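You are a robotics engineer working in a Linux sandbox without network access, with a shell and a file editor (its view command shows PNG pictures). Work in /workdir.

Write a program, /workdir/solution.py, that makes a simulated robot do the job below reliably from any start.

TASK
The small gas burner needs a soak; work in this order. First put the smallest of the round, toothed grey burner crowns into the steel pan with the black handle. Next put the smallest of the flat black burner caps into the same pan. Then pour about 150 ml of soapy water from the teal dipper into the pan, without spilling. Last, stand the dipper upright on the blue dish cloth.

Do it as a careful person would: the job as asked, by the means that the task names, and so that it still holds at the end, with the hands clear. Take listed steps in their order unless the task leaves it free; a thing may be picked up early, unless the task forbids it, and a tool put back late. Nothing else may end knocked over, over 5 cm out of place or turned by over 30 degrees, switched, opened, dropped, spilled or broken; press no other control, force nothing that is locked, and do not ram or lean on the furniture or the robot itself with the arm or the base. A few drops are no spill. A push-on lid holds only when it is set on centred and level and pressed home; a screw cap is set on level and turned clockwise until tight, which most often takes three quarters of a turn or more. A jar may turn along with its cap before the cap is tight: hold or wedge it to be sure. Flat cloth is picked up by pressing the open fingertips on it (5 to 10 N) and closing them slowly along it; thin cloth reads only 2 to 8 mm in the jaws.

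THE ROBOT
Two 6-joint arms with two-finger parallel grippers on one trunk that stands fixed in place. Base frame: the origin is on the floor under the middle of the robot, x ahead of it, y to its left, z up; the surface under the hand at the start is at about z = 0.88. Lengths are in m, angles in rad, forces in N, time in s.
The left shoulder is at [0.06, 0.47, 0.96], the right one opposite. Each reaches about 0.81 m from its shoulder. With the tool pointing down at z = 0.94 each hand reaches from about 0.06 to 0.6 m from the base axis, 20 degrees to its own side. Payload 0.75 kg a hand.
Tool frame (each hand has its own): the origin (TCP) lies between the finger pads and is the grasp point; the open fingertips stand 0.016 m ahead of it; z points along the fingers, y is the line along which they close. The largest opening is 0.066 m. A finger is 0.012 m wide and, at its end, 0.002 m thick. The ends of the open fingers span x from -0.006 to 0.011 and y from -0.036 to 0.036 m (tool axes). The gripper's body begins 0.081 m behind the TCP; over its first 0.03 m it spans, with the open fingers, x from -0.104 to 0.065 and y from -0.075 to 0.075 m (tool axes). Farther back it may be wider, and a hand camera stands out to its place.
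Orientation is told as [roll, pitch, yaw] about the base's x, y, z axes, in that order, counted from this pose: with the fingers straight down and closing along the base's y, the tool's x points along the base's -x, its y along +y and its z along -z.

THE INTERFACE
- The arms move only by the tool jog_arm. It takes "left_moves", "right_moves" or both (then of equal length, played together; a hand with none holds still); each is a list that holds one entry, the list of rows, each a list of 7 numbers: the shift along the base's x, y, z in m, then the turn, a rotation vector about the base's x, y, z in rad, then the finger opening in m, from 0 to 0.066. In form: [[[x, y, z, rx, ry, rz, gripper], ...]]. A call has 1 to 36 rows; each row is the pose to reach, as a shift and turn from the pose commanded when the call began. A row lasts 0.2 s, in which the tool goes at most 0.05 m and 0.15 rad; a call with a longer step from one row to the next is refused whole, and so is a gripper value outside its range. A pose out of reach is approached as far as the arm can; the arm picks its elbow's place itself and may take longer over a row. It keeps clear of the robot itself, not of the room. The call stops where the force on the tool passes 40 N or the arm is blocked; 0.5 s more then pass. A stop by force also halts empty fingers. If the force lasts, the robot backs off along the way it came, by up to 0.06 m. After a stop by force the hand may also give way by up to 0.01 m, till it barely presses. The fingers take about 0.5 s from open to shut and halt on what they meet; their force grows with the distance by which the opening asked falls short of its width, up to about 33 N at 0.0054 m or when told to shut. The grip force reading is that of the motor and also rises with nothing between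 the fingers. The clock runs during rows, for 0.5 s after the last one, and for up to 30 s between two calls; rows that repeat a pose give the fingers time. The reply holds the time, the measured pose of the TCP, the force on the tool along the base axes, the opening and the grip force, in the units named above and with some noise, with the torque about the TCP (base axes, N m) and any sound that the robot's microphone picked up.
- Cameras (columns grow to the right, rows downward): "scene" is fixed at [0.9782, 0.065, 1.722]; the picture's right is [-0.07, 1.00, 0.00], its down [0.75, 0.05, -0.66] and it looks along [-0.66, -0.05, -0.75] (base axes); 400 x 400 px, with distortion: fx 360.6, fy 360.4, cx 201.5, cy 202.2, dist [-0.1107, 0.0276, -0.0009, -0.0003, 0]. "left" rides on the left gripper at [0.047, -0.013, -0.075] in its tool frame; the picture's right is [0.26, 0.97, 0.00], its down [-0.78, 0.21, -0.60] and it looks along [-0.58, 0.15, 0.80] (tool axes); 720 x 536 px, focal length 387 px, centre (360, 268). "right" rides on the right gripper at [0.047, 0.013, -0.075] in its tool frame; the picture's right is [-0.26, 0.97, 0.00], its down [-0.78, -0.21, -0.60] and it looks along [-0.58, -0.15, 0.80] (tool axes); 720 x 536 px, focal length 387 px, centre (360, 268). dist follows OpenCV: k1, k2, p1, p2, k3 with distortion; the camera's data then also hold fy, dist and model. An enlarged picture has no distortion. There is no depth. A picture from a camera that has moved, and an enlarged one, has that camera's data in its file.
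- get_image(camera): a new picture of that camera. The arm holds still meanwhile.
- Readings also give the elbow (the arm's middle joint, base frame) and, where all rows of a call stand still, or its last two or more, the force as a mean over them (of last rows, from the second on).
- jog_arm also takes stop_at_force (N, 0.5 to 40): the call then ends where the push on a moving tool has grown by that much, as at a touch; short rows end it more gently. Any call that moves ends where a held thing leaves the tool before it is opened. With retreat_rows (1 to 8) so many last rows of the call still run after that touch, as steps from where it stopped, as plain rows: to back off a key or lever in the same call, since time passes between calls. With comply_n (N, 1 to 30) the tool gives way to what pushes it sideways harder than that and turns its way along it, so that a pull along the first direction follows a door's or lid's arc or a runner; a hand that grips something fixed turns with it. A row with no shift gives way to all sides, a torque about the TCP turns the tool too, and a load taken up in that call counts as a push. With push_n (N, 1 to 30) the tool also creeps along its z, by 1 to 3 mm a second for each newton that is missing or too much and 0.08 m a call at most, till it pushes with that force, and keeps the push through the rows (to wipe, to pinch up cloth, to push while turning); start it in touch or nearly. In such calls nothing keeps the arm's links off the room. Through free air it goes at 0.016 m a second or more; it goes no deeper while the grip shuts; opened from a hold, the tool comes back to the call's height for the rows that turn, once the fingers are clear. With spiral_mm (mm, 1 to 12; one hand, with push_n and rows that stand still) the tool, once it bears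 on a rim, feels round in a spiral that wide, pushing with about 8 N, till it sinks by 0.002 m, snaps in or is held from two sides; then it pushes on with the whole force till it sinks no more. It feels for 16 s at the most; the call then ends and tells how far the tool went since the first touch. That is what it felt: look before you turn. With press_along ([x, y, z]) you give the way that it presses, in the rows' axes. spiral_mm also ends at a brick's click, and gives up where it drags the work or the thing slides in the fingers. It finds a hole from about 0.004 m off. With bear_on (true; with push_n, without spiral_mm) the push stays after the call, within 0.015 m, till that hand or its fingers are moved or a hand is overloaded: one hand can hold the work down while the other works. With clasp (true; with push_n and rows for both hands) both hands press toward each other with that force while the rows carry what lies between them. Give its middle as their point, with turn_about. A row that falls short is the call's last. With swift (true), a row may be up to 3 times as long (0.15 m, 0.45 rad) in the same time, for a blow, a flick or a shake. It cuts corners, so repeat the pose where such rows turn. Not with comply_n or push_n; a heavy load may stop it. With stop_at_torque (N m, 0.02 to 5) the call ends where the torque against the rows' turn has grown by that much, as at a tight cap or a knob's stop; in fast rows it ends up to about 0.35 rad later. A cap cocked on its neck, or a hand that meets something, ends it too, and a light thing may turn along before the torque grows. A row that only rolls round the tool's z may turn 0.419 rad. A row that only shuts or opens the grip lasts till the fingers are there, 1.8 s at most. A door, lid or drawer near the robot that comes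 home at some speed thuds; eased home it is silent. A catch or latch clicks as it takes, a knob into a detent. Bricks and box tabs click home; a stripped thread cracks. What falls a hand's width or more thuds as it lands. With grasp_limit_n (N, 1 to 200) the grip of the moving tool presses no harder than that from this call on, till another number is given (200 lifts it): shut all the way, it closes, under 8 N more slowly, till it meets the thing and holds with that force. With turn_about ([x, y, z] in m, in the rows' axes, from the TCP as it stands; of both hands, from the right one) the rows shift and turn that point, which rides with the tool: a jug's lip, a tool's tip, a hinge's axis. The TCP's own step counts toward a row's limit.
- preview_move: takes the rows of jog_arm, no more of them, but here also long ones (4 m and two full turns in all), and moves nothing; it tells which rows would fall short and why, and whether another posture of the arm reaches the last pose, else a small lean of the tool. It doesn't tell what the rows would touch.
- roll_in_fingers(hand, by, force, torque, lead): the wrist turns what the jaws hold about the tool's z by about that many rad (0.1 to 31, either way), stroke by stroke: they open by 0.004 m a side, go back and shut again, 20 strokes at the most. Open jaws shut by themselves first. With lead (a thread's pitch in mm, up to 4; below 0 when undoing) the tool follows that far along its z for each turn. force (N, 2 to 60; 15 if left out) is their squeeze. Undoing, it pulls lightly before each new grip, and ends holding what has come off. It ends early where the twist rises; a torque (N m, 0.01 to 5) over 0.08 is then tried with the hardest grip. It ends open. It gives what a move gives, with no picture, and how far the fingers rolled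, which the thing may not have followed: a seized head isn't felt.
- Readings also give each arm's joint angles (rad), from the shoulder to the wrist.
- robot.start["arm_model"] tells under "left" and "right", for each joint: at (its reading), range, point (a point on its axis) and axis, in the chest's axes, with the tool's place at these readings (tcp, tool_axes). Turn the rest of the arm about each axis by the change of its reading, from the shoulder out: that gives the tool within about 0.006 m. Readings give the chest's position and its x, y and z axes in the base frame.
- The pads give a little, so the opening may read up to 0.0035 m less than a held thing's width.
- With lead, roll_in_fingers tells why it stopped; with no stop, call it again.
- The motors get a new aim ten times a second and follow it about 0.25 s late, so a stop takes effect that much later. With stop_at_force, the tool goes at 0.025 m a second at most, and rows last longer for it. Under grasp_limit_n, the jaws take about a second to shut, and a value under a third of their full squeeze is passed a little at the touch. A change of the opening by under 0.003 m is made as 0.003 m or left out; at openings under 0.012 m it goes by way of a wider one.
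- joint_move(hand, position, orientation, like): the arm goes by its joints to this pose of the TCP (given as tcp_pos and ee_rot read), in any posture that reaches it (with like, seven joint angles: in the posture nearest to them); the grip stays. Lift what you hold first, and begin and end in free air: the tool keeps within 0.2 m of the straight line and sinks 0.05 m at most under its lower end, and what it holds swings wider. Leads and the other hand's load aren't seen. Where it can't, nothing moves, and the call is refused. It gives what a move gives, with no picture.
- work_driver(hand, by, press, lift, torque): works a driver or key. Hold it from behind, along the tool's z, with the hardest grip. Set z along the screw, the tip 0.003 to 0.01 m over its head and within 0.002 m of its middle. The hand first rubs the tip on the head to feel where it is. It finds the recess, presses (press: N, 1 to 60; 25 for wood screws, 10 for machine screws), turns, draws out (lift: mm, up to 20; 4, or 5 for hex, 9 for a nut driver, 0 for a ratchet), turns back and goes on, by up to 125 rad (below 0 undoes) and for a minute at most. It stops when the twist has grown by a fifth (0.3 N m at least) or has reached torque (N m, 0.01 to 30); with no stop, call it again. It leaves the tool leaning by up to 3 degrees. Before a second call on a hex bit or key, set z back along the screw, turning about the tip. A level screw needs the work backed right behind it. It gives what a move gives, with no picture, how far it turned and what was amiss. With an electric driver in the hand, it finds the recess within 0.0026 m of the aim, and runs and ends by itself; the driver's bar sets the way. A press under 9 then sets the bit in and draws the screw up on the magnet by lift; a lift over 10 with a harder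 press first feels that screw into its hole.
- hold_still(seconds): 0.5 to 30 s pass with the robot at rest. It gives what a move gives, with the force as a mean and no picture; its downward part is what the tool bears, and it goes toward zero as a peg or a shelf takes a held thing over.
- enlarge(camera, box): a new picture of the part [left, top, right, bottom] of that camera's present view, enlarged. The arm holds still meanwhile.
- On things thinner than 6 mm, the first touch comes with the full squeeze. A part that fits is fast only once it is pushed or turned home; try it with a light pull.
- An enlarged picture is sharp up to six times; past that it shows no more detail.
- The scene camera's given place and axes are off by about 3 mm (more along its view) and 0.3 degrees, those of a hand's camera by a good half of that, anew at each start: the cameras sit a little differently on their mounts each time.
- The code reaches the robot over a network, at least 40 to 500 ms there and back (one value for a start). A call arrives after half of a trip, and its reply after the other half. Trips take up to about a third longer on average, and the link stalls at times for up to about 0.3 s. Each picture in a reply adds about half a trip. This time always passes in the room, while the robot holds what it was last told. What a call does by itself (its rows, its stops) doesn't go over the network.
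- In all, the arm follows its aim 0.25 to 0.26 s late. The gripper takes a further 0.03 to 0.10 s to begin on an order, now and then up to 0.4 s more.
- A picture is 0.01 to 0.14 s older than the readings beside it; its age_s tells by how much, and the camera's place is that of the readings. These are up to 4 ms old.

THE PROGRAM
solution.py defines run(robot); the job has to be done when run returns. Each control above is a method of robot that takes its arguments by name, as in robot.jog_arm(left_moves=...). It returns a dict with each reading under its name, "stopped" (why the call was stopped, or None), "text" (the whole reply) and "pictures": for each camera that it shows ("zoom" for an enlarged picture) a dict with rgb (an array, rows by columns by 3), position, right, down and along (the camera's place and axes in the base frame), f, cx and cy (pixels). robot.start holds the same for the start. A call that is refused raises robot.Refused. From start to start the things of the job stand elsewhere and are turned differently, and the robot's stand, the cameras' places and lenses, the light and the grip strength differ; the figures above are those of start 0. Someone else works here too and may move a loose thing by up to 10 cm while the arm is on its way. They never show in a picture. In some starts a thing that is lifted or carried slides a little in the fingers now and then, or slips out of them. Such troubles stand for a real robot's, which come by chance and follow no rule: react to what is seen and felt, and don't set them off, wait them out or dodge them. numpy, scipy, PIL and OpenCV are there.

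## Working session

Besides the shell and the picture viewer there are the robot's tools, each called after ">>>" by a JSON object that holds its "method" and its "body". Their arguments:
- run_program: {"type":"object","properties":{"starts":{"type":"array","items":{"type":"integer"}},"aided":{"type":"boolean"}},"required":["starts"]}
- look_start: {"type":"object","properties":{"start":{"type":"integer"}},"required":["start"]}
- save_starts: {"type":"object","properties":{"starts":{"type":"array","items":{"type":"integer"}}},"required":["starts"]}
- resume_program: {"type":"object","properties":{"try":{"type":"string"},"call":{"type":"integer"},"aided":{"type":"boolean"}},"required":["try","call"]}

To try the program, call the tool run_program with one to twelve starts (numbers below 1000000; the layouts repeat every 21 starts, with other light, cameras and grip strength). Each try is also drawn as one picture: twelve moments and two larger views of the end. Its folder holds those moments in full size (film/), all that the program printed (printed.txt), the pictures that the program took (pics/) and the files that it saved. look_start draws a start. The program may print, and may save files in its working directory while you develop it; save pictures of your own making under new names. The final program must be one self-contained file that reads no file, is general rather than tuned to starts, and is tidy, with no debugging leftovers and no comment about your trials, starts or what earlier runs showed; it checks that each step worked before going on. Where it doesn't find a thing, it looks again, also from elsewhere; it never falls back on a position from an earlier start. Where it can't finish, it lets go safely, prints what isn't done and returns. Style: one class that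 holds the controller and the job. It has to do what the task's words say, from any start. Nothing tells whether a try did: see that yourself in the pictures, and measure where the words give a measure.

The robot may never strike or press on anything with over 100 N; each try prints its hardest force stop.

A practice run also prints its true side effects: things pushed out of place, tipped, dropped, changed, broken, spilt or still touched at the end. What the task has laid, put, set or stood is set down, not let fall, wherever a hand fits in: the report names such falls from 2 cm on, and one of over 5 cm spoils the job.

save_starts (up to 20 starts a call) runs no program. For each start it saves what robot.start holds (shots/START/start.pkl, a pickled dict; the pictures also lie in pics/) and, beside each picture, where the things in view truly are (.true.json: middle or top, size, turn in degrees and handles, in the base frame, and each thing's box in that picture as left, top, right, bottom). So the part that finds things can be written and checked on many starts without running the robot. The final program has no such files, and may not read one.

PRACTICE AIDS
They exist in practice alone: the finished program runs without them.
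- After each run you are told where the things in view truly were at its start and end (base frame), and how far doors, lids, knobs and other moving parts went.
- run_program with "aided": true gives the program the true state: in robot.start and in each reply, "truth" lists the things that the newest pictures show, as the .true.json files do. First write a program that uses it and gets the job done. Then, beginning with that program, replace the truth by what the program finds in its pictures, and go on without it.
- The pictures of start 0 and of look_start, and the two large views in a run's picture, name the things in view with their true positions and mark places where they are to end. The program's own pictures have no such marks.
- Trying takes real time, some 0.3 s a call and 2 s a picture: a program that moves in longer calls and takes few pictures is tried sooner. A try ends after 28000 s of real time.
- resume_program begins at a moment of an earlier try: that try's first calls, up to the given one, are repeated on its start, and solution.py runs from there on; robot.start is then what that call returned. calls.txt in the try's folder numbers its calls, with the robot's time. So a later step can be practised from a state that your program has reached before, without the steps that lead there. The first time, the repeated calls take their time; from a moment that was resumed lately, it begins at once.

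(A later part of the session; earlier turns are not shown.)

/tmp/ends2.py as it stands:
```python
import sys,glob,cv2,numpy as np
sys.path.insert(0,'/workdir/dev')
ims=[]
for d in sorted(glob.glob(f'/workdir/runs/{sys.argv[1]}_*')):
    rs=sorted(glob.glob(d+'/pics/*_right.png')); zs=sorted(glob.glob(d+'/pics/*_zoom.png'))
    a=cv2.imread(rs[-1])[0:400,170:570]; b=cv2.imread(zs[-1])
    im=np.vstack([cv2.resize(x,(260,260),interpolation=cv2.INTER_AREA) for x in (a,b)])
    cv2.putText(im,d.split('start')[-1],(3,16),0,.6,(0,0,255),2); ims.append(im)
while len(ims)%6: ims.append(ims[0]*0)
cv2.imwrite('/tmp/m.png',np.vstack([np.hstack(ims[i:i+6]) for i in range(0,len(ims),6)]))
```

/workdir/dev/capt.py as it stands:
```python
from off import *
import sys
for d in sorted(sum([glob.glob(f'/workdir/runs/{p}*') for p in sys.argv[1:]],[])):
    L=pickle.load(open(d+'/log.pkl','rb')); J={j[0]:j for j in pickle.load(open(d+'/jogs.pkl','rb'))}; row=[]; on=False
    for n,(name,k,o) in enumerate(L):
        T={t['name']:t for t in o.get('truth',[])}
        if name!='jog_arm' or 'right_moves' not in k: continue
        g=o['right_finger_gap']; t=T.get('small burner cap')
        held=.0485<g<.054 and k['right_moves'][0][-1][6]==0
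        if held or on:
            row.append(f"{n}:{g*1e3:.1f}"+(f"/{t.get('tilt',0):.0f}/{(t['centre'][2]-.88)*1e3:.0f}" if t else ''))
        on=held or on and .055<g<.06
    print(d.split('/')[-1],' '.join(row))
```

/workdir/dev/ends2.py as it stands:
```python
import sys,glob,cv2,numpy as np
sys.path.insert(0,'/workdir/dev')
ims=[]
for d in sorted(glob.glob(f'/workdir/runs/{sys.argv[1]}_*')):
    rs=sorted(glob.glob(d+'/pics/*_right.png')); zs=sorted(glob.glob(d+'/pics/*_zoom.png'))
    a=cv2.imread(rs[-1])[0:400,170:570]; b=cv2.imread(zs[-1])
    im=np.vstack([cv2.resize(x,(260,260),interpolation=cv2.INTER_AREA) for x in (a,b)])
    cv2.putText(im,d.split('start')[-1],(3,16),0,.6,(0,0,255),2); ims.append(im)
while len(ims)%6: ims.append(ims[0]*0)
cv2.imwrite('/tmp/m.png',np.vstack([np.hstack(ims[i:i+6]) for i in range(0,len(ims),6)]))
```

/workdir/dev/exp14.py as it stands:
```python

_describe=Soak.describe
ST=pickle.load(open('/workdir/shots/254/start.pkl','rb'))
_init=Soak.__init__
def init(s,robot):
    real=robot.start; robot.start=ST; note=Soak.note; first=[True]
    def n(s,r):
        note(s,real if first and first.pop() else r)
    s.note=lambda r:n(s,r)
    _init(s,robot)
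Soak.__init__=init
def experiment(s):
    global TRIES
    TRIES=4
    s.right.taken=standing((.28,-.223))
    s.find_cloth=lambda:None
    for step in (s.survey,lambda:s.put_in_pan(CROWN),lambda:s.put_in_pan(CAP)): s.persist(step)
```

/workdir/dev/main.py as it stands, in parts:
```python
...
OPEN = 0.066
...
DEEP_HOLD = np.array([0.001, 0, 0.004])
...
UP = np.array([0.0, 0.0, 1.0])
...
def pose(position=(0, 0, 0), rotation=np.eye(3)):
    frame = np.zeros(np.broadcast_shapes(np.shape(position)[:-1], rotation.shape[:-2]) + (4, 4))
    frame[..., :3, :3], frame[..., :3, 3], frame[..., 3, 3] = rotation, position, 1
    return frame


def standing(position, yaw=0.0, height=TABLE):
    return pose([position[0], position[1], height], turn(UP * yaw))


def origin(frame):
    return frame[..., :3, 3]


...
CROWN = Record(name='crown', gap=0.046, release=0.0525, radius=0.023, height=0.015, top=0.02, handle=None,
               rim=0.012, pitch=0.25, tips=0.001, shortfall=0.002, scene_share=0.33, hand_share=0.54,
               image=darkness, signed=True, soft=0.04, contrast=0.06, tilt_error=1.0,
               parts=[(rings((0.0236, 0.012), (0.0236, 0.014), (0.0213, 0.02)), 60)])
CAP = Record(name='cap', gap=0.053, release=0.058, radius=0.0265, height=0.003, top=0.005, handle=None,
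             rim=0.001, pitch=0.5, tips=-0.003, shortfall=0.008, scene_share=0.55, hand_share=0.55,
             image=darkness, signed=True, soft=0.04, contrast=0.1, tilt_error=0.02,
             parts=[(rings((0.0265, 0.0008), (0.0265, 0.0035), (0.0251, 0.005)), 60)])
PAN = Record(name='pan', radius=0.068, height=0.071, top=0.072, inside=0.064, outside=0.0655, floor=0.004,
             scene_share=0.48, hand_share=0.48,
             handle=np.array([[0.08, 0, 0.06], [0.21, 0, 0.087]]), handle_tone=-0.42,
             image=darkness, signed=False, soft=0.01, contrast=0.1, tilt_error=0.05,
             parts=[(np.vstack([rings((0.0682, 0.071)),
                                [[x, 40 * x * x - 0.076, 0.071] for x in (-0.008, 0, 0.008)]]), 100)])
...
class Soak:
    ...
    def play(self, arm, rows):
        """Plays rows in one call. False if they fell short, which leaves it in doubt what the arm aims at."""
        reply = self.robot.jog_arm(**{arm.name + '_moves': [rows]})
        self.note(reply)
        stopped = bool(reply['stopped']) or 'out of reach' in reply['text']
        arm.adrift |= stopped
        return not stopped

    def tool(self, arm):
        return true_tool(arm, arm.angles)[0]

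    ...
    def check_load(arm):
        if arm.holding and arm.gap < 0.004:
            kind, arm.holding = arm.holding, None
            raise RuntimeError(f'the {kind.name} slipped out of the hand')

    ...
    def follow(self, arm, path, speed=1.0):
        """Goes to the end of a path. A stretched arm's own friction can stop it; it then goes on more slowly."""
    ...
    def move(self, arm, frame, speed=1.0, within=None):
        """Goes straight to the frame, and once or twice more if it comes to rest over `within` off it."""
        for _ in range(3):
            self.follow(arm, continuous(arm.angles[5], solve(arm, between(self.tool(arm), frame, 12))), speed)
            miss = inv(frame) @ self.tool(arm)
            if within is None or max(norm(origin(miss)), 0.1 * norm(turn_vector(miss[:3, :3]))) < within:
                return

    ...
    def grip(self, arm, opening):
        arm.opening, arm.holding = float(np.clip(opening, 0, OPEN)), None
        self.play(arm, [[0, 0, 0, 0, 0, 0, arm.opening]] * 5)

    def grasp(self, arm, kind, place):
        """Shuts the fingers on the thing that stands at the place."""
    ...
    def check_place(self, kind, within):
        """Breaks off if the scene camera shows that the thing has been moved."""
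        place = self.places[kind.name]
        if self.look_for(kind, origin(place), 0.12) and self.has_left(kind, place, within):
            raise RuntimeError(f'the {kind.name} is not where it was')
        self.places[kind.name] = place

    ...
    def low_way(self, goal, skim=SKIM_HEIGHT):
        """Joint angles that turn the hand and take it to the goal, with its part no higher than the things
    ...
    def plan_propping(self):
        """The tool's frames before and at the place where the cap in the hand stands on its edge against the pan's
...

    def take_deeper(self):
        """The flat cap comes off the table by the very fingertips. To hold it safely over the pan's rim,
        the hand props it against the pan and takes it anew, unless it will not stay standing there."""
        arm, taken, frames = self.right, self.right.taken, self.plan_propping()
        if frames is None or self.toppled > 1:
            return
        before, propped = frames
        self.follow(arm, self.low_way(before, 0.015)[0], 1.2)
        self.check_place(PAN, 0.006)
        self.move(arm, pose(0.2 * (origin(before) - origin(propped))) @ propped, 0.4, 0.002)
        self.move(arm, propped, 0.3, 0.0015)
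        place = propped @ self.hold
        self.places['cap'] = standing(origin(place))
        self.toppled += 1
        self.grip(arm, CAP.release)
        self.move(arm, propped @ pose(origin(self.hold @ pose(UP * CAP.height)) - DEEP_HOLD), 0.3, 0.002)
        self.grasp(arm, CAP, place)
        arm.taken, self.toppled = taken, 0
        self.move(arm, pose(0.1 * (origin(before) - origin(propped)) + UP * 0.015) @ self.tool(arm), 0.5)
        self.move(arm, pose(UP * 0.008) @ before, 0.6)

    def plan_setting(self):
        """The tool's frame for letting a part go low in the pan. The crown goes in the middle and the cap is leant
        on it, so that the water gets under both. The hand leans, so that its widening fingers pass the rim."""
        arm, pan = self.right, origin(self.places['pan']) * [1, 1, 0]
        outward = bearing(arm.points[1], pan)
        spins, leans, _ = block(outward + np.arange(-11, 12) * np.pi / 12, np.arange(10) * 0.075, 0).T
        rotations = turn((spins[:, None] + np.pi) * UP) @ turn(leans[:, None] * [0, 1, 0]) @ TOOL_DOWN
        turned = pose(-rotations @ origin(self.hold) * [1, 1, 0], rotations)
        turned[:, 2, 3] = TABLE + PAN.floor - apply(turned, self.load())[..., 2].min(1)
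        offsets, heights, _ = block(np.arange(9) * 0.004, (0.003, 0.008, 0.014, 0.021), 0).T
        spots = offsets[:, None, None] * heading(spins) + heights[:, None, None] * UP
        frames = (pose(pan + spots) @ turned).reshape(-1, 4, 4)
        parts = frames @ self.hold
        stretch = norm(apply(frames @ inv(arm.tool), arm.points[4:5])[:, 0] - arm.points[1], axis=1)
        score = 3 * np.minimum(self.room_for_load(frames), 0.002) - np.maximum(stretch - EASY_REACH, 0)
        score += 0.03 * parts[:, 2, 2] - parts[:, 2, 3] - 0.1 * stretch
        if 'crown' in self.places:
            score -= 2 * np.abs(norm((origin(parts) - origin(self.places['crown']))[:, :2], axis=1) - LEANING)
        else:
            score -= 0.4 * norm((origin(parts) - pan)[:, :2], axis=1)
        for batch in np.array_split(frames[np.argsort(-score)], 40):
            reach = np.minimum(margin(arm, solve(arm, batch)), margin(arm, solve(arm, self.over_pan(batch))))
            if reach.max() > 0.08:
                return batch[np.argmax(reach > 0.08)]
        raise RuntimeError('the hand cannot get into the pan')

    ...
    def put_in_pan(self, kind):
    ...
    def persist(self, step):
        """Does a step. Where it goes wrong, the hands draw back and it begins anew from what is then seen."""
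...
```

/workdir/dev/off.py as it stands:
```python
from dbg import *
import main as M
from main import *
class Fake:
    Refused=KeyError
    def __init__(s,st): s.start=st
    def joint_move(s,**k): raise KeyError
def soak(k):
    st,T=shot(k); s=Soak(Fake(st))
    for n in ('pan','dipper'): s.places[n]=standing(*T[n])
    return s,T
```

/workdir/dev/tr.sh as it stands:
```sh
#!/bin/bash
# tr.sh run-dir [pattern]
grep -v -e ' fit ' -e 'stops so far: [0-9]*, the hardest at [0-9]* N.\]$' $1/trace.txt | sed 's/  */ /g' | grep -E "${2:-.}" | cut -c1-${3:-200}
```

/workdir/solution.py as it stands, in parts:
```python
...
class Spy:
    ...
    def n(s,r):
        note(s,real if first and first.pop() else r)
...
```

```bash
cd /workdir/dev; cat > fix36.py <<'E'
s=open('main.py').read()
a=s.index("    def take_deeper(self):"); b=s.index("    def plan_setting(")
s=s[:a]+'''    def take_deeper(self):
        """The flat cap comes off the table by the very fingertips. To hold it safely over the pan's rim,
        the hand props it against the pan and takes it anew, unless it will not stay standing there.
        A cap that slips out so near the wall mostly stays standing too, and is taken from there."""
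        arm, taken, frames = self.right, self.right.taken, self.plan_propping()
        if frames is None or self.toppled > 1:
            return
        before, propped = frames
        place, away = propped @ self.hold, origin(before) - origin(propped)
        deep = propped @ pose(origin(self.hold @ pose(UP * CAP.height)) - DEEP_HOLD)
        self.follow(arm, self.low_way(before, 0.015)[0], 1.2)
        self.check_place(PAN, 0.006)
        self.toppled += 1
        with suppress(RuntimeError):
            self.move(arm, pose(0.2 * away) @ propped, 0.4, 0.002)
            self.move(arm, propped, 0.3, 0.0015)
        for opening in (CAP.release, OPEN, OPEN):
            self.places['cap'] = standing(origin(place))
            self.grip(arm, opening)
            self.move(arm, deep, 0.3, 0.002)
            self.grasp(arm, CAP, place)
            with suppress(RuntimeError):
                self.move(arm, pose(0.1 * away + UP * 0.015) @ deep, 0.5)
                self.move(arm, pose(UP * 0.008) @ before, 0.6)
            if arm.holding:
                arm.taken, self.toppled = taken, 0
                return
        raise RuntimeError('the cap keeps slipping out of the hand')

'''+s[b:]
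open('main.py','w').write(s)
E
python fix36.py; awk 'length>120' main.py; cat main.py harness.py exp14.py > ../solution.py
```

```text
(no output)
```

>>> {"method": "resume_program", "body": {"try": "059_start254", "call": 57, "aided": true}}

```text
start 254: the program ran to its end; ended at 553 s after 222 calls; force stops 0; side effects: none; picture: runs/065_start254/film.png
truly, at the start (base frame, m): small burner crown middle [0.28, -0.223, 0.89], turned -93.0 degrees; milk pan middle [0.515, -0.063, 0.929], turned 0.0 degrees; small burner cap middle [0.443, -0.236, 0.882], turned 179.0 degrees; water dipper middle [0.322, 0.261, 0.925], turned 97.0 degrees; dish cloth middle [0.628, 0.113, 0.881], its own corners [[0.521, 0.21, 0.881], [0.529, 0.013, 0.881], [0.728, 0.02, 0.881], [0.72, 0.217, 0.881]], 100% lying open
truly, at the end (base frame, m): small burner crown middle [0.437, -0.066, 0.897], turned -114.0 degrees; milk pan middle [0.515, -0.063, 0.929], turned 0.0 degrees; small burner cap middle [0.459, -0.031, 0.895], turned -142.0 degrees; water dipper middle [0.322, 0.261, 0.925], turned 97.0 degrees; dish cloth middle [0.628, 0.113, 0.881], its own corners [[0.521, 0.21, 0.881], [0.529, 0.013, 0.881], [0.728, 0.02, 0.881], [0.72, 0.217, 0.881]], 100% lying open; wok burner crown middle [0.672, -0.253, 0.891], turned -90.0 degrees; soap bar middle [0.659, -0.357, 0.893], turned -36.0 degrees; scouring sponge middle [0.774, -0.224, 0.89]
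truly, parts that move: top drawer slides from 0 (shut) to 475 (open) mm: 0 at the start, 0 to 0 on the way, 0 at the end
Trying again: the cap is not where it was.
Trying again: the cap slipped out of the hand.
Trying again: the cap slipped out of the hand.
```

```bash
cd /workdir/dev; ./tr.sh ../runs/065_start254 'lean_of|grip\(right, 0[).]|take_deeper|lies_in|!!' 200 | head -50; python capt.py 065
```

```text
 [27-27 t149 c0.0] grip(right, 0.066) -> None gap 0.0658 F [-9.7, -11.5, -5.6] z 1.0694
 [32-34 t157 c1.5] lean_of_crown() -> [0.1346 0.5023 0. ] 
 [47-47 t188 c0.0] grip(right, 0) -> None gap 0.0464 F [0.8, -0.9, 7.9] z 0.8968
 [54-54 t202 c0.0] grip(right, 0.0525) -> None gap 0.0525 F [0.2, 0.3, 5.1] z 0.9038
 [56-56 t208 c0.0] grip(right, 0.066) -> None gap 0.0661 F [-1.4, -0.8, -7.6] z 1.0066
 [56-60 t221 c0.4] lies_in_pan(crown) -> True err [-1.6 10. -1. ] yaw 0.0 true rel [-2. -5. 5.] tilt 0 pan [ 0.44 -0.06 0.88]
 [61-61 t223 c0.0] grip(right, 0.066) -> None gap 0.0661 F [11.3, 10.7, 3.1] z 1.0710
 [61-72 t239] pick(cap) !! the cap is not where it was
[61-72 t239] put_in_pan(cap) !! the cap is not where it was
 [76-76 t254 c0.0] grip(right, 0.066) -> None gap 0.0661 F [2.9, 8.4, 9.9] z 1.1323
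 [93-93 t282 c0.0] grip(right, 0) -> None gap 0.0522 F [-7.1, -2.5, 3.9] z 0.8943
 [94-94 t285] move(right, <[ 0.5008 -0.2331 0.9193] y135 l28.7>, 0.6, None) !! the cap slipped out of the hand
 [76-94 t285] pick(cap) !! the cap slipped out of the hand
[76-94 t285] put_in_pan(cap) !! the cap slipped out of the hand
 [99-99 t301 c0.0] grip(right, 0.066) -> None gap 0.0661 F [-0.1, 1.0, 4.1] z 1.1299
 [99-109 t324 c1.2] lies_in_pan(cap) -> False true rel [ 58. -174. 0.] tilt 0 pan [ 0.44 -0.06 0.88]
 [110-110 t326 c0.0] grip(right, 0.066) -> None gap 0.0661 F [0.7, 0.8, 2.9] z 1.0760
 [130-130 t364 c0.0] grip(right, 0) -> None gap 0.0522 F [-5.2, -2.1, 5.2] z 0.8951
 [139-139 t386 c0.0] grip(right, 0.058) -> None gap 0.0583 F [-6.5, -4.6, 3.2] z 0.9155
 [141-141 t389 c0.0] grip(right, 0) -> None gap 0.0528 F [-3.4, -2.6, 4.7] z 0.9098
 [132-143 t393 c0.4] take_deeper() -> None 
 [144-144 t398] set_in_pan(cap) !! the cap slipped out of the hand
[99-144 t398] put_in_pan(cap) !! the cap slipped out of the hand
 [148-148 t411 c0.0] grip(right, 0.066) -> None gap 0.0655 F [0.1, 0.7, 4.6] z 1.1347
 [148-158 t434 c1.4] lies_in_pan(cap) -> False true rel [ 25. -90. 0.] tilt 0 pan [ 0.44 -0.06 0.88]
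 [159-159 t436 c0.0] grip(right, 0.066) -> None gap 0.0655 F [1.0, 1.8, 3.1] z 1.0756
 [196-196 t479 c0.0] grip(right, 0) -> None gap 0.0528 F [5.6, 2.0, 7.2] z 0.8944
 [204-204 t501 c0.0] grip(right, 0.058) -> None gap 0.0577 F [-9.1, -6.0, 1.3] z 0.9142
 [207-207 t506 c0.0] grip(right, 0) -> None gap 0.0528 F [-4.2, -3.2, 4.9] z 0.9084
 [198-209 t510 c0.4] take_deeper() -> None 
 [216-216 t534 c0.0] grip(right, 0.058) -> None gap 0.0577 F [5.7, 4.0, 4.4] z 0.9109
 [218-218 t540 c0.0] grip(right, 0.066) -> None gap 0.0658 F [-0.7, 0.0, -7.5] z 1.0181
 [218-222 t553 c0.5] lies_in_pan(cap) -> True err [-9.2 0.4 1. ] yaw 0.0 true rel [19. 29. 3.] tilt 16 pan [ 0.44 -0.06 0.88]
065_start254 93:52.2/0/2 94:0.0/0/2 130:52.2/0/2 131:52.2/1/23 132:52.2/40/38 133:52.2/70/37 135:52.2/70/32 136:52.2/70/31 137:52.2/70/29 138:52.2/69/26 139:58.3/67/26 140:58.3/67/26 141:52.8/67/26 142:52.2/63/25 143:52.2/62/44 144:0.0/0/2 196:52.8/0/2 197:52.8/1/23 198:52.8/43/37 199:52.8/70/41 201:52.8/70/30 202:52.8/71/27 203:52.8/71/26 204:57.7/70/26 205:57.7/70/26 206:57.7/70/26 207:52.8/70/26 208:52.8/70/40 209:52.8/70/54 210:52.8/34/54 211:52.8/37/52 213:52.8/5/52 214:52.8/5/45 215:52.8/6/28 216:57.7/16/15 217:57.7/16/15 218:65.8/16/15
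```

```bash
cd /workdir/dev; cat > exp15.py <<'E'

def experiment(s):
    s.find_cloth=lambda:None
    grasp,move=s.grasp,s.move; n=[0]; armed=[]
    def g(arm,kind,place):
        grasp(arm,kind,place)
        if kind is CAP and place[2,2]<.6 and n[0]==0: n[0]=1; armed.append(1)
    def m(arm,*a,**k):
        if armed:
            armed.pop(); arm.opening=.058; s.play(arm,[[0,0,0,0,0,0,.058]]*3); move(arm,*a,**k)
            s.move(arm,s.tool(arm)@pose((0,0,-.03)),.5); arm.opening=0; s.play(arm,[[0,0,0,0,0,0,0]]*4); s.check_load(arm)
        else: move(arm,*a,**k)
    s.grasp,s.move=g,m
    for step in (s.survey,lambda:s.put_in_pan(CROWN),lambda:s.put_in_pan(CAP)): s.persist(step)
E
cat main.py harness.py exp15.py > ../solution.py
```

```text
(no output)
```

>>> {"method": "run_program", "body": {"starts": [251,252,237,235], "aided": true}}

```text
start 251: the program ran to its end; ended at 237 s after 109 calls; force stops 0; side effects: none; picture: runs/066_start251/film.png
truly, at the start (base frame, m): small burner crown middle [0.426, -0.32, 0.89], turned 122.0 degrees; milk pan middle [0.482, -0.081, 0.929], turned 3.0 degrees; small burner cap middle [0.403, -0.22, 0.882], turned -134.0 degrees; water dipper middle [0.427, 0.167, 0.925], turned -93.0 degrees; dish cloth middle [0.628, 0.113, 0.881], its own corners [[0.521, 0.209, 0.881], [0.529, 0.013, 0.881], [0.728, 0.02, 0.881], [0.72, 0.217, 0.881]], 100% lying open
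truly, at the end (base frame, m): small burner crown middle [0.408, -0.078, 0.897], turned -7.0 degrees; milk pan middle [0.483, -0.078, 0.929], turned 3.0 degrees; small burner cap middle [0.438, -0.06, 0.896], turned 121.0 degrees; water dipper middle [0.427, 0.167, 0.925], turned -93.0 degrees; dish cloth middle [0.628, 0.113, 0.881], its own corners [[0.521, 0.209, 0.881], [0.529, 0.013, 0.881], [0.728, 0.02, 0.881], [0.72, 0.217, 0.881]], 100% lying open; wok burner crown middle [0.672, -0.253, 0.891], turned -90.0 degrees; soap bar middle [0.659, -0.357, 0.893], turned -36.0 degrees

start 252: the program ran to its end; ended at 277 s after 111 calls; force stops 0; side effects: none; picture: runs/066_start252/film.png
truly, at the start (base frame, m): small burner crown middle [0.314, -0.317, 0.89], turned 63.0 degrees; milk pan middle [0.342, -0.009, 0.929], turned -171.0 degrees; small burner cap middle [0.344, -0.175, 0.882], turned -70.0 degrees; water dipper middle [0.38, 0.265, 0.925], turned 96.0 degrees; dish cloth middle [0.628, 0.113, 0.881], its own corners [[0.521, 0.209, 0.881], [0.529, 0.013, 0.881], [0.728, 0.02, 0.881], [0.72, 0.217, 0.881]], 100% lying open
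truly, at the end (base frame, m): small burner crown middle [0.422, -0.002, 0.897], turned -75.0 degrees; milk pan middle [0.345, -0.011, 0.929], turned -171.0 degrees; small burner cap middle [0.434, 0.029, 0.896], turned -165.0 degrees; water dipper middle [0.38, 0.265, 0.925], turned 96.0 degrees; dish cloth middle [0.628, 0.113, 0.881], its own corners [[0.521, 0.209, 0.881], [0.529, 0.013, 0.881], [0.728, 0.02, 0.881], [0.72, 0.217, 0.881]], 100% lying open; wok burner crown middle [0.672, -0.253, 0.891], turned -90.0 degrees; soap bar middle [0.659, -0.357, 0.893], turned -36.0 degrees
truly, parts that move: cleaning cupboard door turns from 0 (shut) to 108 (open) degrees: 0 at the start, 0 to 0 on the way, 0 at the end; top drawer slides from 0 (shut) to 475 (open) mm: 0 at the start, 0 to 0 on the way, 0 at the end

start 237: the program ran to its end; ended at 258 s after 111 calls; force stops 0; side effects: none; picture: runs/066_start237/film.png
truly, at the start (base frame, m): small burner crown middle [0.343, -0.082, 0.89], turned -143.0 degrees; milk pan middle [0.515, 0.037, 0.929], turned 0.0 degrees; small burner cap middle [0.479, -0.231, 0.882], turned 126.0 degrees; water dipper middle [0.347, 0.298, 0.925], turned -11.0 degrees; dish cloth middle [0.628, 0.213, 0.881], its own corners [[0.521, 0.31, 0.881], [0.529, 0.113, 0.881], [0.728, 0.12, 0.881], [0.72, 0.317, 0.881]], 100% lying open; wok burner ring middle [0.615, -0.428, 0.883], turned -90.0 degrees
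truly, at the end (base frame, m): small burner crown middle [0.454, 0.046, 0.897], turned -106.0 degrees; milk pan middle [0.514, 0.037, 0.929], turned 1.0 degrees; small burner cap middle [0.436, 0.074, 0.896], turned -78.0 degrees; water dipper middle [0.347, 0.298, 0.925], turned -11.0 degrees; dish cloth middle [0.628, 0.213, 0.881], its own corners [[0.521, 0.31, 0.881], [0.529, 0.113, 0.881], [0.728, 0.12, 0.881], [0.72, 0.317, 0.881]], 100% lying open; wok burner crown middle [0.672, -0.153, 0.891], turned -90.0 degrees; soap bar middle [0.659, -0.257, 0.893], turned -36.0 degrees; scouring sponge middle [0.774, -0.124, 0.89]
truly, parts that move: cleaning cupboard door turns from 0 (shut) to 108 (open) degrees: 0 at the start, 0 to 0 on the way, 0 at the end; top drawer slides from 0 (shut) to 475 (open) mm: 0 at the start, 0 to 0 on the way, 0 at the end

start 235: the program ran to its end; ended at 337 s after 142 calls; force stops 0; side effects: none; picture: runs/066_start235/film.png
truly, at the start (base frame, m): small burner crown middle [0.473, -0.207, 0.89], turned -62.0 degrees; milk pan middle [0.353, -0.044, 0.929], turned -170.0 degrees; small burner cap middle [0.4, -0.295, 0.882], turned 19.0 degrees; water dipper middle [0.362, 0.16, 0.925], turned -177.0 degrees; dish cloth middle [0.628, 0.113, 0.881], its own corners [[0.521, 0.209, 0.881], [0.529, 0.013, 0.881], [0.728, 0.02, 0.881], [0.72, 0.217, 0.881]], 100% lying open; washing up bowl middle [0.685, 0.505, 0.955], turned 0.0 degrees; top drawer middle [0.467, 0.375, 0.756], slid to 0.0 (shut 0.0, open 0.475)
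truly, at the end (base frame, m): small burner crown middle [0.426, -0.034, 0.897], turned 166.0 degrees; milk pan middle [0.353, -0.043, 0.929], turned -169.0 degrees; small burner cap middle [0.443, -0.002, 0.896], turned 36.0 degrees; water dipper middle [0.362, 0.16, 0.925], turned -177.0 degrees; dish cloth middle [0.628, 0.113, 0.881], its own corners [[0.521, 0.209, 0.881], [0.529, 0.013, 0.881], [0.728, 0.02, 0.881], [0.72, 0.217, 0.881]], 100% lying open; wok burner crown middle [0.672, -0.253, 0.891], turned -90.0 degrees; soap bar middle [0.659, -0.357, 0.893], turned -36.0 degrees
truly, parts that move: top drawer slides from 0 (shut) to 475 (open) mm: 0 at the start, 0 to 0 on the way, 0 at the end; cleaning cupboard door turns from 0 (shut) to 108 (open) degrees: 0 at the start, 0 to 0 on the way, 0 at the end
Trying again: the cap slipped out of the hand.
```

```bash
cd /workdir/dev; python capt.py 066; cp main.py main_067.py; cp main.py ../solution.py
```

```text
066_start235 71:52.5/0/2 72:52.5/0/25 73:52.5/37/36 74:0.0/0/2 107:52.5/0/2 108:52.5/0/25 109:52.5/39/36 110:52.5/70/44 112:52.5/70/30 113:52.5/70/29 114:52.5/71/28 115:58.4/72/26 116:58.4/72/26 117:58.4/72/26 118:52.5/72/26 119:58.4/72/26 120:58.4/72/26 121:58.4/72/26 122:0.0/72/26 125:52.5/72/26 126:52.5/72/43 127:52.5/72/54 128:52.5/39/58 129:52.5/32/49 131:52.5/3/43 132:52.5/3/38 133:52.5/3/38 134:52.5/3/27 135:52.5/7/25 136:58.4/19/16 137:58.4/19/16 138:66.1/19/16
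066_start237 77:52.5/0/2 78:52.5/1/19 79:52.5/70/44 81:52.5/70/26 82:52.5/69/28 83:52.5/70/26 84:52.5/70/26 85:52.5/70/26 86:57.6/69/26 87:57.6/69/26 88:57.6/69/26 89:51.2/69/26 90:58.1/70/26 91:58.1/70/26 92:58.1/70/26 93:0.0/70/26 96:51.3/70/26 97:51.3/69/42 98:51.3/69/54 99:51.3/40/58 100:51.3/25/44 102:51.3/7/59 103:51.3/7/53 104:51.3/6/37 105:58.5/20/16 106:58.7/20/16 107:65.6/20/16
066_start251 74:52.7/0/2 75:52.7/1/19 76:52.7/41/35 77:52.4/69/39 79:52.4/69/27 80:52.4/69/26 81:52.4/68/26 82:52.4/68/26 83:58.5/68/26 84:58.5/68/26 85:52.4/69/26 86:58.1/69/26 87:58.1/69/26 88:58.1/69/26 89:0.0/69/26 93:52.0/69/26 94:52.0/68/40 95:52.0/69/57 96:52.0/56/54 98:52.0/7/49 99:52.0/8/44 100:52.0/8/43 101:52.0/7/45 102:52.0/7/29 103:58.1/20/16 104:58.1/20/16 105:66.0/20/16
066_start252 77:52.6/0/2 78:52.6/1/21 79:52.6/38/36 80:52.6/70/46 82:52.6/69/26 83:52.6/69/29 84:52.6/69/27 85:52.6/70/26 86:57.6/69/26 87:57.6/69/26 88:52.4/69/26 89:58.4/69/26 90:58.4/69/26 91:58.4/69/26 92:0.0/69/26 96:52.3/69/27 97:52.4/66/40 98:52.4/66/54 99:52.4/38/58 100:52.4/27/46 102:52.4/2/51 103:52.4/2/44 104:52.4/2/32 105:58.4/21/16 106:58.4/21/16 107:66.0/21/16
```

>>> {"method": "run_program", "body": {"starts": [260,261,262,263,264,265,266,267,268,269,270,271]}}

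```text
start 260: the program ran to its end; ended at 461 s after 225 calls; force stops 0; side effects: none; picture: runs/067_start260/film.png
truly, at the start (base frame, m): small burner crown middle [0.444, -0.205, 0.89], turned -164.0 degrees; milk pan middle [0.515, -0.063, 0.929], turned 0.0 degrees; small burner cap middle [0.489, -0.292, 0.882], turned 93.0 degrees; water dipper middle [0.383, 0.244, 0.925], turned 110.0 degrees; dish cloth middle [0.628, 0.113, 0.881], its own corners [[0.521, 0.21, 0.881], [0.529, 0.013, 0.881], [0.728, 0.02, 0.881], [0.72, 0.217, 0.881]], 100% lying open; washing up bowl middle [0.685, 0.505, 0.955], turned 0.0 degrees
truly, at the end (base frame, m): small burner crown middle [0.442, -0.051, 0.897], turned 133.0 degrees; milk pan middle [0.515, -0.063, 0.929], turned -1.0 degrees; water dipper middle [0.575, 0.148, 0.926], turned 155.0 degrees; dish cloth middle [0.628, 0.113, 0.881], its own corners [[0.521, 0.209, 0.881], [0.529, 0.013, 0.881], [0.728, 0.02, 0.881], [0.72, 0.217, 0.881]], 100% lying open
truly, parts that move: top drawer slides from 0 (shut) to 475 (open) mm: 0 at the start, 0 to 0 on the way, 0 at the end
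Trying again: the hand does not see the crown where it was thought to be.
Done; about 153 ml were poured.

start 261: the program ran to its end; ended at 375 s after 189 calls; force stops 0; side effects: none; picture: runs/067_start261/film.png
truly, at the start (base frame, m): small burner crown middle [0.306, -0.136, 0.89], turned 51.0 degrees; milk pan middle [0.515, -0.064, 0.929], turned 0.0 degrees; small burner cap middle [0.442, -0.204, 0.882], turned 135.0 degrees; water dipper middle [0.352, 0.172, 0.925], turned 173.0 degrees; dish cloth middle [0.628, 0.113, 0.881], its own corners [[0.521, 0.209, 0.881], [0.529, 0.013, 0.881], [0.728, 0.02, 0.881], [0.72, 0.217, 0.881]], 100% lying open
truly, at the end (base frame, m): small burner crown middle [0.438, -0.06, 0.897], turned 99.0 degrees; milk pan middle [0.515, -0.063, 0.929], turned -1.0 degrees; water dipper middle [0.575, 0.149, 0.926], turned 150.0 degrees; dish cloth middle [0.628, 0.112, 0.881], its own corners [[0.522, 0.209, 0.881], [0.529, 0.012, 0.881], [0.728, 0.018, 0.881], [0.72, 0.215, 0.881]], 100% lying open
Done; about 137 ml were poured.

start 262: the program ran to its end; ended at 399 s after 203 calls; force stops 0; side effects: none; picture: runs/067_start262/film.png
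truly, at the start (base frame, m): small burner crown middle [0.321, -0.123, 0.89], turned -122.0 degrees; milk pan middle [0.515, -0.063, 0.929], turned 0.0 degrees; small burner cap middle [0.334, -0.273, 0.882], turned -5.0 degrees; water dipper middle [0.333, 0.126, 0.925], turned 180.0 degrees; dish cloth middle [0.628, 0.113, 0.881], its own corners [[0.521, 0.21, 0.881], [0.529, 0.013, 0.881], [0.728, 0.02, 0.881], [0.72, 0.217, 0.881]], 100% lying open
truly, at the end (base frame, m): small burner crown middle [0.44, -0.062, 0.897], turned -58.0 degrees; milk pan middle [0.516, -0.062, 0.929], turned 0.0 degrees; small burner cap middle [0.458, -0.027, 0.895], turned -138.0 degrees; water dipper middle [0.576, 0.151, 0.926], turned 150.0 degrees; dish cloth middle [0.628, 0.113, 0.881], its own corners [[0.521, 0.209, 0.881], [0.529, 0.013, 0.881], [0.728, 0.02, 0.881], [0.72, 0.217, 0.881]], 100% lying open
truly, parts that move: top drawer slides from 0 (shut) to 475 (open) mm: 0 at the start, 0 to 0 on the way, 0 at the end
Done; about 143 ml were poured.

start 263: the program ran to its end; ended at 406 s after 184 calls; force stops 0; side effects: none; picture: runs/067_start263/film.png
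truly, at the start (base frame, m): small burner crown middle [0.36, -0.315, 0.89], turned -149.0 degrees; milk pan middle [0.515, -0.063, 0.929], turned 0.0 degrees; small burner cap middle [0.48, -0.354, 0.882], turned 19.0 degrees; water dipper middle [0.34, 0.224, 0.925], turned -123.0 degrees; dish cloth middle [0.628, 0.113, 0.881], its own corners [[0.521, 0.21, 0.881], [0.529, 0.013, 0.881], [0.728, 0.02, 0.881], [0.72, 0.217, 0.881]], 100% lying open
truly, at the end (base frame, m): small burner crown middle [0.44, -0.054, 0.897], turned 63.0 degrees; milk pan middle [0.513, -0.064, 0.929], turned 0.0 degrees; water dipper middle [0.571, 0.147, 0.926], turned 154.0 degrees; dish cloth middle [0.629, 0.114, 0.881], its own corners [[0.522, 0.209, 0.881], [0.531, 0.014, 0.881], [0.729, 0.021, 0.881], [0.72, 0.218, 0.881]], 100% lying open
truly, parts that move: top drawer slides from 0 (shut) to 475 (open) mm: 0 at the start, 0 to 0 on the way, 0 at the end
Done; about 139 ml were poured.

start 264: the program ran to its end; ended at 376 s after 210 calls; force stops 0; side effects: none; picture: runs/067_start264/film.png
truly, at the start (base frame, m): small burner crown middle [0.303, -0.32, 0.89], turned -33.0 degrees; milk pan middle [0.354, -0.121, 0.929], turned -151.0 degrees; small burner cap middle [0.492, -0.328, 0.882], turned 0.0 degrees; water dipper middle [0.383, 0.194, 0.925], turned 110.0 degrees; dish cloth middle [0.628, 0.063, 0.881], its own corners [[0.521, 0.159, 0.881], [0.529, -0.037, 0.881], [0.728, -0.03, 0.881], [0.72, 0.167, 0.881]], 100% lying open; washing up bowl middle [0.685, 0.455, 0.955], turned 0.0 degrees
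truly, at the end (base frame, m): small burner crown middle [0.424, -0.08, 0.897], turned -167.0 degrees; milk pan middle [0.354, -0.122, 0.929], turned -150.0 degrees; water dipper middle [0.576, 0.099, 0.926], turned 151.0 degrees; dish cloth middle [0.628, 0.063, 0.881], its own corners [[0.521, 0.159, 0.881], [0.53, -0.038, 0.881], [0.728, -0.03, 0.881], [0.72, 0.167, 0.881]], 100% lying open
Done; about 139 ml were poured.

start 265: the program ran to its end; ended at 513 s after 279 calls; force stops 0; side effects: none; picture: runs/067_start265/film.png
truly, at the start (base frame, m): small burner crown middle [0.356, -0.269, 0.89], turned -80.0 degrees; milk pan middle [0.515, -0.063, 0.929], turned 0.0 degrees; small burner cap middle [0.464, -0.287, 0.882], turned -53.0 degrees; water dipper middle [0.351, 0.2, 0.925], turned 22.0 degrees; dish cloth middle [0.628, 0.113, 0.881], its own corners [[0.521, 0.21, 0.881], [0.529, 0.013, 0.881], [0.728, 0.02, 0.881], [0.72, 0.217, 0.881]], 100% lying open
truly, at the end (base frame, m): small burner crown middle [0.442, -0.051, 0.897], turned 139.0 degrees; milk pan middle [0.515, -0.06, 0.929], turned -5.0 degrees; water dipper middle [0.574, 0.15, 0.926], turned 152.0 degrees; dish cloth middle [0.628, 0.113, 0.881], its own corners [[0.522, 0.209, 0.881], [0.53, 0.012, 0.881], [0.728, 0.02, 0.881], [0.72, 0.217, 0.881]], 100% lying open
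truly, parts that move: top drawer slides from 0 (shut) to 475 (open) mm: 0 at the start, 0 to 0 on the way, 0 at the end
Trying again: the cap is not where it was.
Trying again: the fingers missed the cap.
Done; about 148 ml were poured.

start 266: the program ran to its end; ended at 519 s after 280 calls; force stops 0; side effects: none; picture: runs/067_start266/film.png
truly, at the start (base frame, m): small burner crown middle [0.266, -0.103, 0.89], turned 168.0 degrees; milk pan middle [0.515, -0.064, 0.929], turned 0.0 degrees; small burner cap middle [0.414, -0.257, 0.882], turned -132.0 degrees; water dipper middle [0.346, 0.332, 0.925], turned 77.0 degrees; dish cloth middle [0.628, 0.113, 0.881], its own corners [[0.521, 0.209, 0.881], [0.529, 0.013, 0.881], [0.728, 0.02, 0.881], [0.72, 0.217, 0.881]], 100% lying open
truly, at the end (base frame, m): small burner crown middle [0.445, -0.058, 0.897], turned -68.0 degrees; milk pan middle [0.515, -0.063, 0.929], turned 0.0 degrees; small burner cap middle [0.471, -0.041, 0.897], turned 113.0 degrees; water dipper middle [0.575, 0.15, 0.926], turned 150.0 degrees; dish cloth middle [0.628, 0.113, 0.881], its own corners [[0.522, 0.209, 0.881], [0.529, 0.013, 0.881], [0.728, 0.02, 0.881], [0.72, 0.217, 0.881]], 100% lying open
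truly, parts that move: top drawer slides from 0 (shut) to 475 (open) mm: 0 at the start, 0 to 0 on the way, 0 at the end
Trying again: the cap is not where it was.
Trying again: the dipper slid in the hand.
Trying again: the dipper slid in the hand.
Done; about 139 ml were poured.

start 267: the program ran to its end; ended at 429 s after 206 calls; force stops 0; side effects: none; picture: runs/067_start267/film.png
truly, at the start (base frame, m): small burner crown middle [0.31, -0.102, 0.89], turned -139.0 degrees; milk pan middle [0.515, 0.036, 0.929], turned 0.0 degrees; small burner cap middle [0.396, -0.192, 0.882], turned 18.0 degrees; water dipper middle [0.361, 0.264, 0.925], turned 174.0 degrees; dish cloth middle [0.628, 0.213, 0.881], its own corners [[0.521, 0.309, 0.881], [0.529, 0.113, 0.881], [0.728, 0.12, 0.881], [0.72, 0.317, 0.881]], 100% lying open
truly, at the end (base frame, m): milk pan middle [0.515, 0.037, 0.929], turned 0.0 degrees; water dipper middle [0.578, 0.254, 0.926], turned 148.0 degrees; dish cloth middle [0.628, 0.213, 0.881], its own corners [[0.522, 0.309, 0.881], [0.529, 0.113, 0.881], [0.728, 0.12, 0.881], [0.72, 0.317, 0.881]], 100% lying open
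Done; about 156 ml were poured.

start 268: the program ran to its end; ended at 352 s after 192 calls; force stops 0; side effects: none; picture: runs/067_start268/film.png
truly, at the start (base frame, m): small burner crown middle [0.453, -0.209, 0.89], turned -130.0 degrees; milk pan middle [0.362, 0.016, 0.929], turned 170.0 degrees; small burner cap middle [0.369, -0.238, 0.882], turned -103.0 degrees; water dipper middle [0.352, 0.355, 0.925], turned 75.0 degrees; dish cloth middle [0.628, 0.163, 0.881], its own corners [[0.521, 0.26, 0.881], [0.529, 0.063, 0.881], [0.728, 0.07, 0.881], [0.72, 0.267, 0.881]], 100% lying open
truly, at the end (base frame, m): milk pan middle [0.36, 0.016, 0.929], turned 169.0 degrees; water dipper middle [0.576, 0.202, 0.926], turned 151.0 degrees; dish cloth middle [0.628, 0.162, 0.881], its own corners [[0.522, 0.259, 0.881], [0.529, 0.062, 0.881], [0.728, 0.069, 0.881], [0.72, 0.266, 0.881]], 100% lying open
truly, parts that move: cleaning cupboard door turns from 0 (shut) to 108 (open) degrees: 0 at the start, 0 to 0 on the way, 0 at the end; top drawer slides from 0 (shut) to 475 (open) mm: 0 at the start, 0 to 0 on the way, 0 at the end
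Done; about 138 ml were poured.

start 269: the program ran to its end; ended at 433 s after 187 calls; force stops 0; side effects: none; picture: runs/067_start269/film.png
truly, at the start (base frame, m): small burner crown middle [0.388, -0.215, 0.89], turned -24.0 degrees; milk pan middle [0.515, -0.063, 0.929], turned 0.0 degrees; small burner cap middle [0.373, -0.299, 0.882], turned -135.0 degrees; water dipper middle [0.365, 0.203, 0.925], turned -68.0 degrees; dish cloth middle [0.628, 0.113, 0.881], its own corners [[0.521, 0.21, 0.881], [0.529, 0.013, 0.881], [0.728, 0.02, 0.881], [0.72, 0.217, 0.881]], 100% lying open
truly, at the end (base frame, m): small burner crown middle [0.447, -0.061, 0.897], turned -66.0 degrees; milk pan middle [0.516, -0.063, 0.929], turned 2.0 degrees; water dipper middle [0.576, 0.151, 0.926], turned 150.0 degrees; dish cloth middle [0.628, 0.113, 0.881], its own corners [[0.521, 0.209, 0.881], [0.529, 0.013, 0.881], [0.728, 0.02, 0.881], [0.72, 0.217, 0.881]], 100% lying open
truly, parts that move: top drawer slides from 0 (shut) to 475 (open) mm: 0 at the start, 0 to 0 on the way, 0 at the end
Done; about 162 ml were poured.

start 270: the program ran to its end; ended at 433 s after 187 calls; force stops 0; side effects: none; picture: runs/067_start270/film.png
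truly, at the start (base frame, m): small burner crown middle [0.363, -0.237, 0.89], turned 178.0 degrees; milk pan middle [0.515, -0.013, 0.929], turned 0.0 degrees; small burner cap middle [0.439, -0.207, 0.882], turned 169.0 degrees; water dipper middle [0.335, 0.309, 0.925], turned 54.0 degrees; dish cloth middle [0.628, 0.163, 0.881], its own corners [[0.521, 0.26, 0.881], [0.529, 0.063, 0.881], [0.728, 0.07, 0.881], [0.72, 0.267, 0.881]], 100% lying open
truly, at the end (base frame, m): small burner crown middle [0.449, -0.007, 0.897], turned 4.0 degrees; milk pan middle [0.516, -0.012, 0.929], turned 0.0 degrees; water dipper middle [0.576, 0.2, 0.926], turned 149.0 degrees; dish cloth middle [0.628, 0.163, 0.881], its own corners [[0.522, 0.26, 0.881], [0.529, 0.063, 0.881], [0.728, 0.07, 0.881], [0.72, 0.267, 0.881]], 100% lying open
truly, parts that move: top drawer slides from 0 (shut) to 475 (open) mm: 0 at the start, 0 to 0 on the way, 0 at the end
Done; about 147 ml were poured.

start 271: the program ran to its end; ended at 402 s after 190 calls; force stops 0; side effects: none; picture: runs/067_start271/film.png
truly, at the start (base frame, m): small burner crown middle [0.375, -0.166, 0.89], turned -5.0 degrees; milk pan middle [0.515, -0.014, 0.929], turned 0.0 degrees; small burner cap middle [0.491, -0.159, 0.882], turned 55.0 degrees; water dipper middle [0.341, 0.243, 0.925], turned -105.0 degrees; dish cloth middle [0.628, 0.163, 0.881], its own corners [[0.521, 0.259, 0.881], [0.529, 0.063, 0.881], [0.728, 0.07, 0.881], [0.72, 0.267, 0.881]], 100% lying open
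truly, at the end (base frame, m): small burner crown middle [0.44, -0.009, 0.897], turned -88.0 degrees; milk pan middle [0.515, -0.013, 0.929], turned 0.0 degrees; water dipper middle [0.578, 0.207, 0.926], turned 149.0 degrees; dish cloth middle [0.629, 0.162, 0.881], its own corners [[0.523, 0.258, 0.881], [0.53, 0.062, 0.881], [0.729, 0.069, 0.881], [0.721, 0.266, 0.881]], 100% lying open
truly, parts that move: top drawer slides from 0 (shut) to 475 (open) mm: 0 at the start, 0 to 0 on the way, 0 at the end
Done; about 137 ml were poured.
```

```bash
cd /workdir/dev; cmp main.py ../solution.py && echo same; python ends2.py 067; ls ../runs | tail -15
```

```text
same
066_start237
066_start251
066_start252
067_start260
067_start261
067_start262
067_start263
067_start264
067_start265
067_start266
067_start267
067_start268
067_start269
067_start270
067_start271
```

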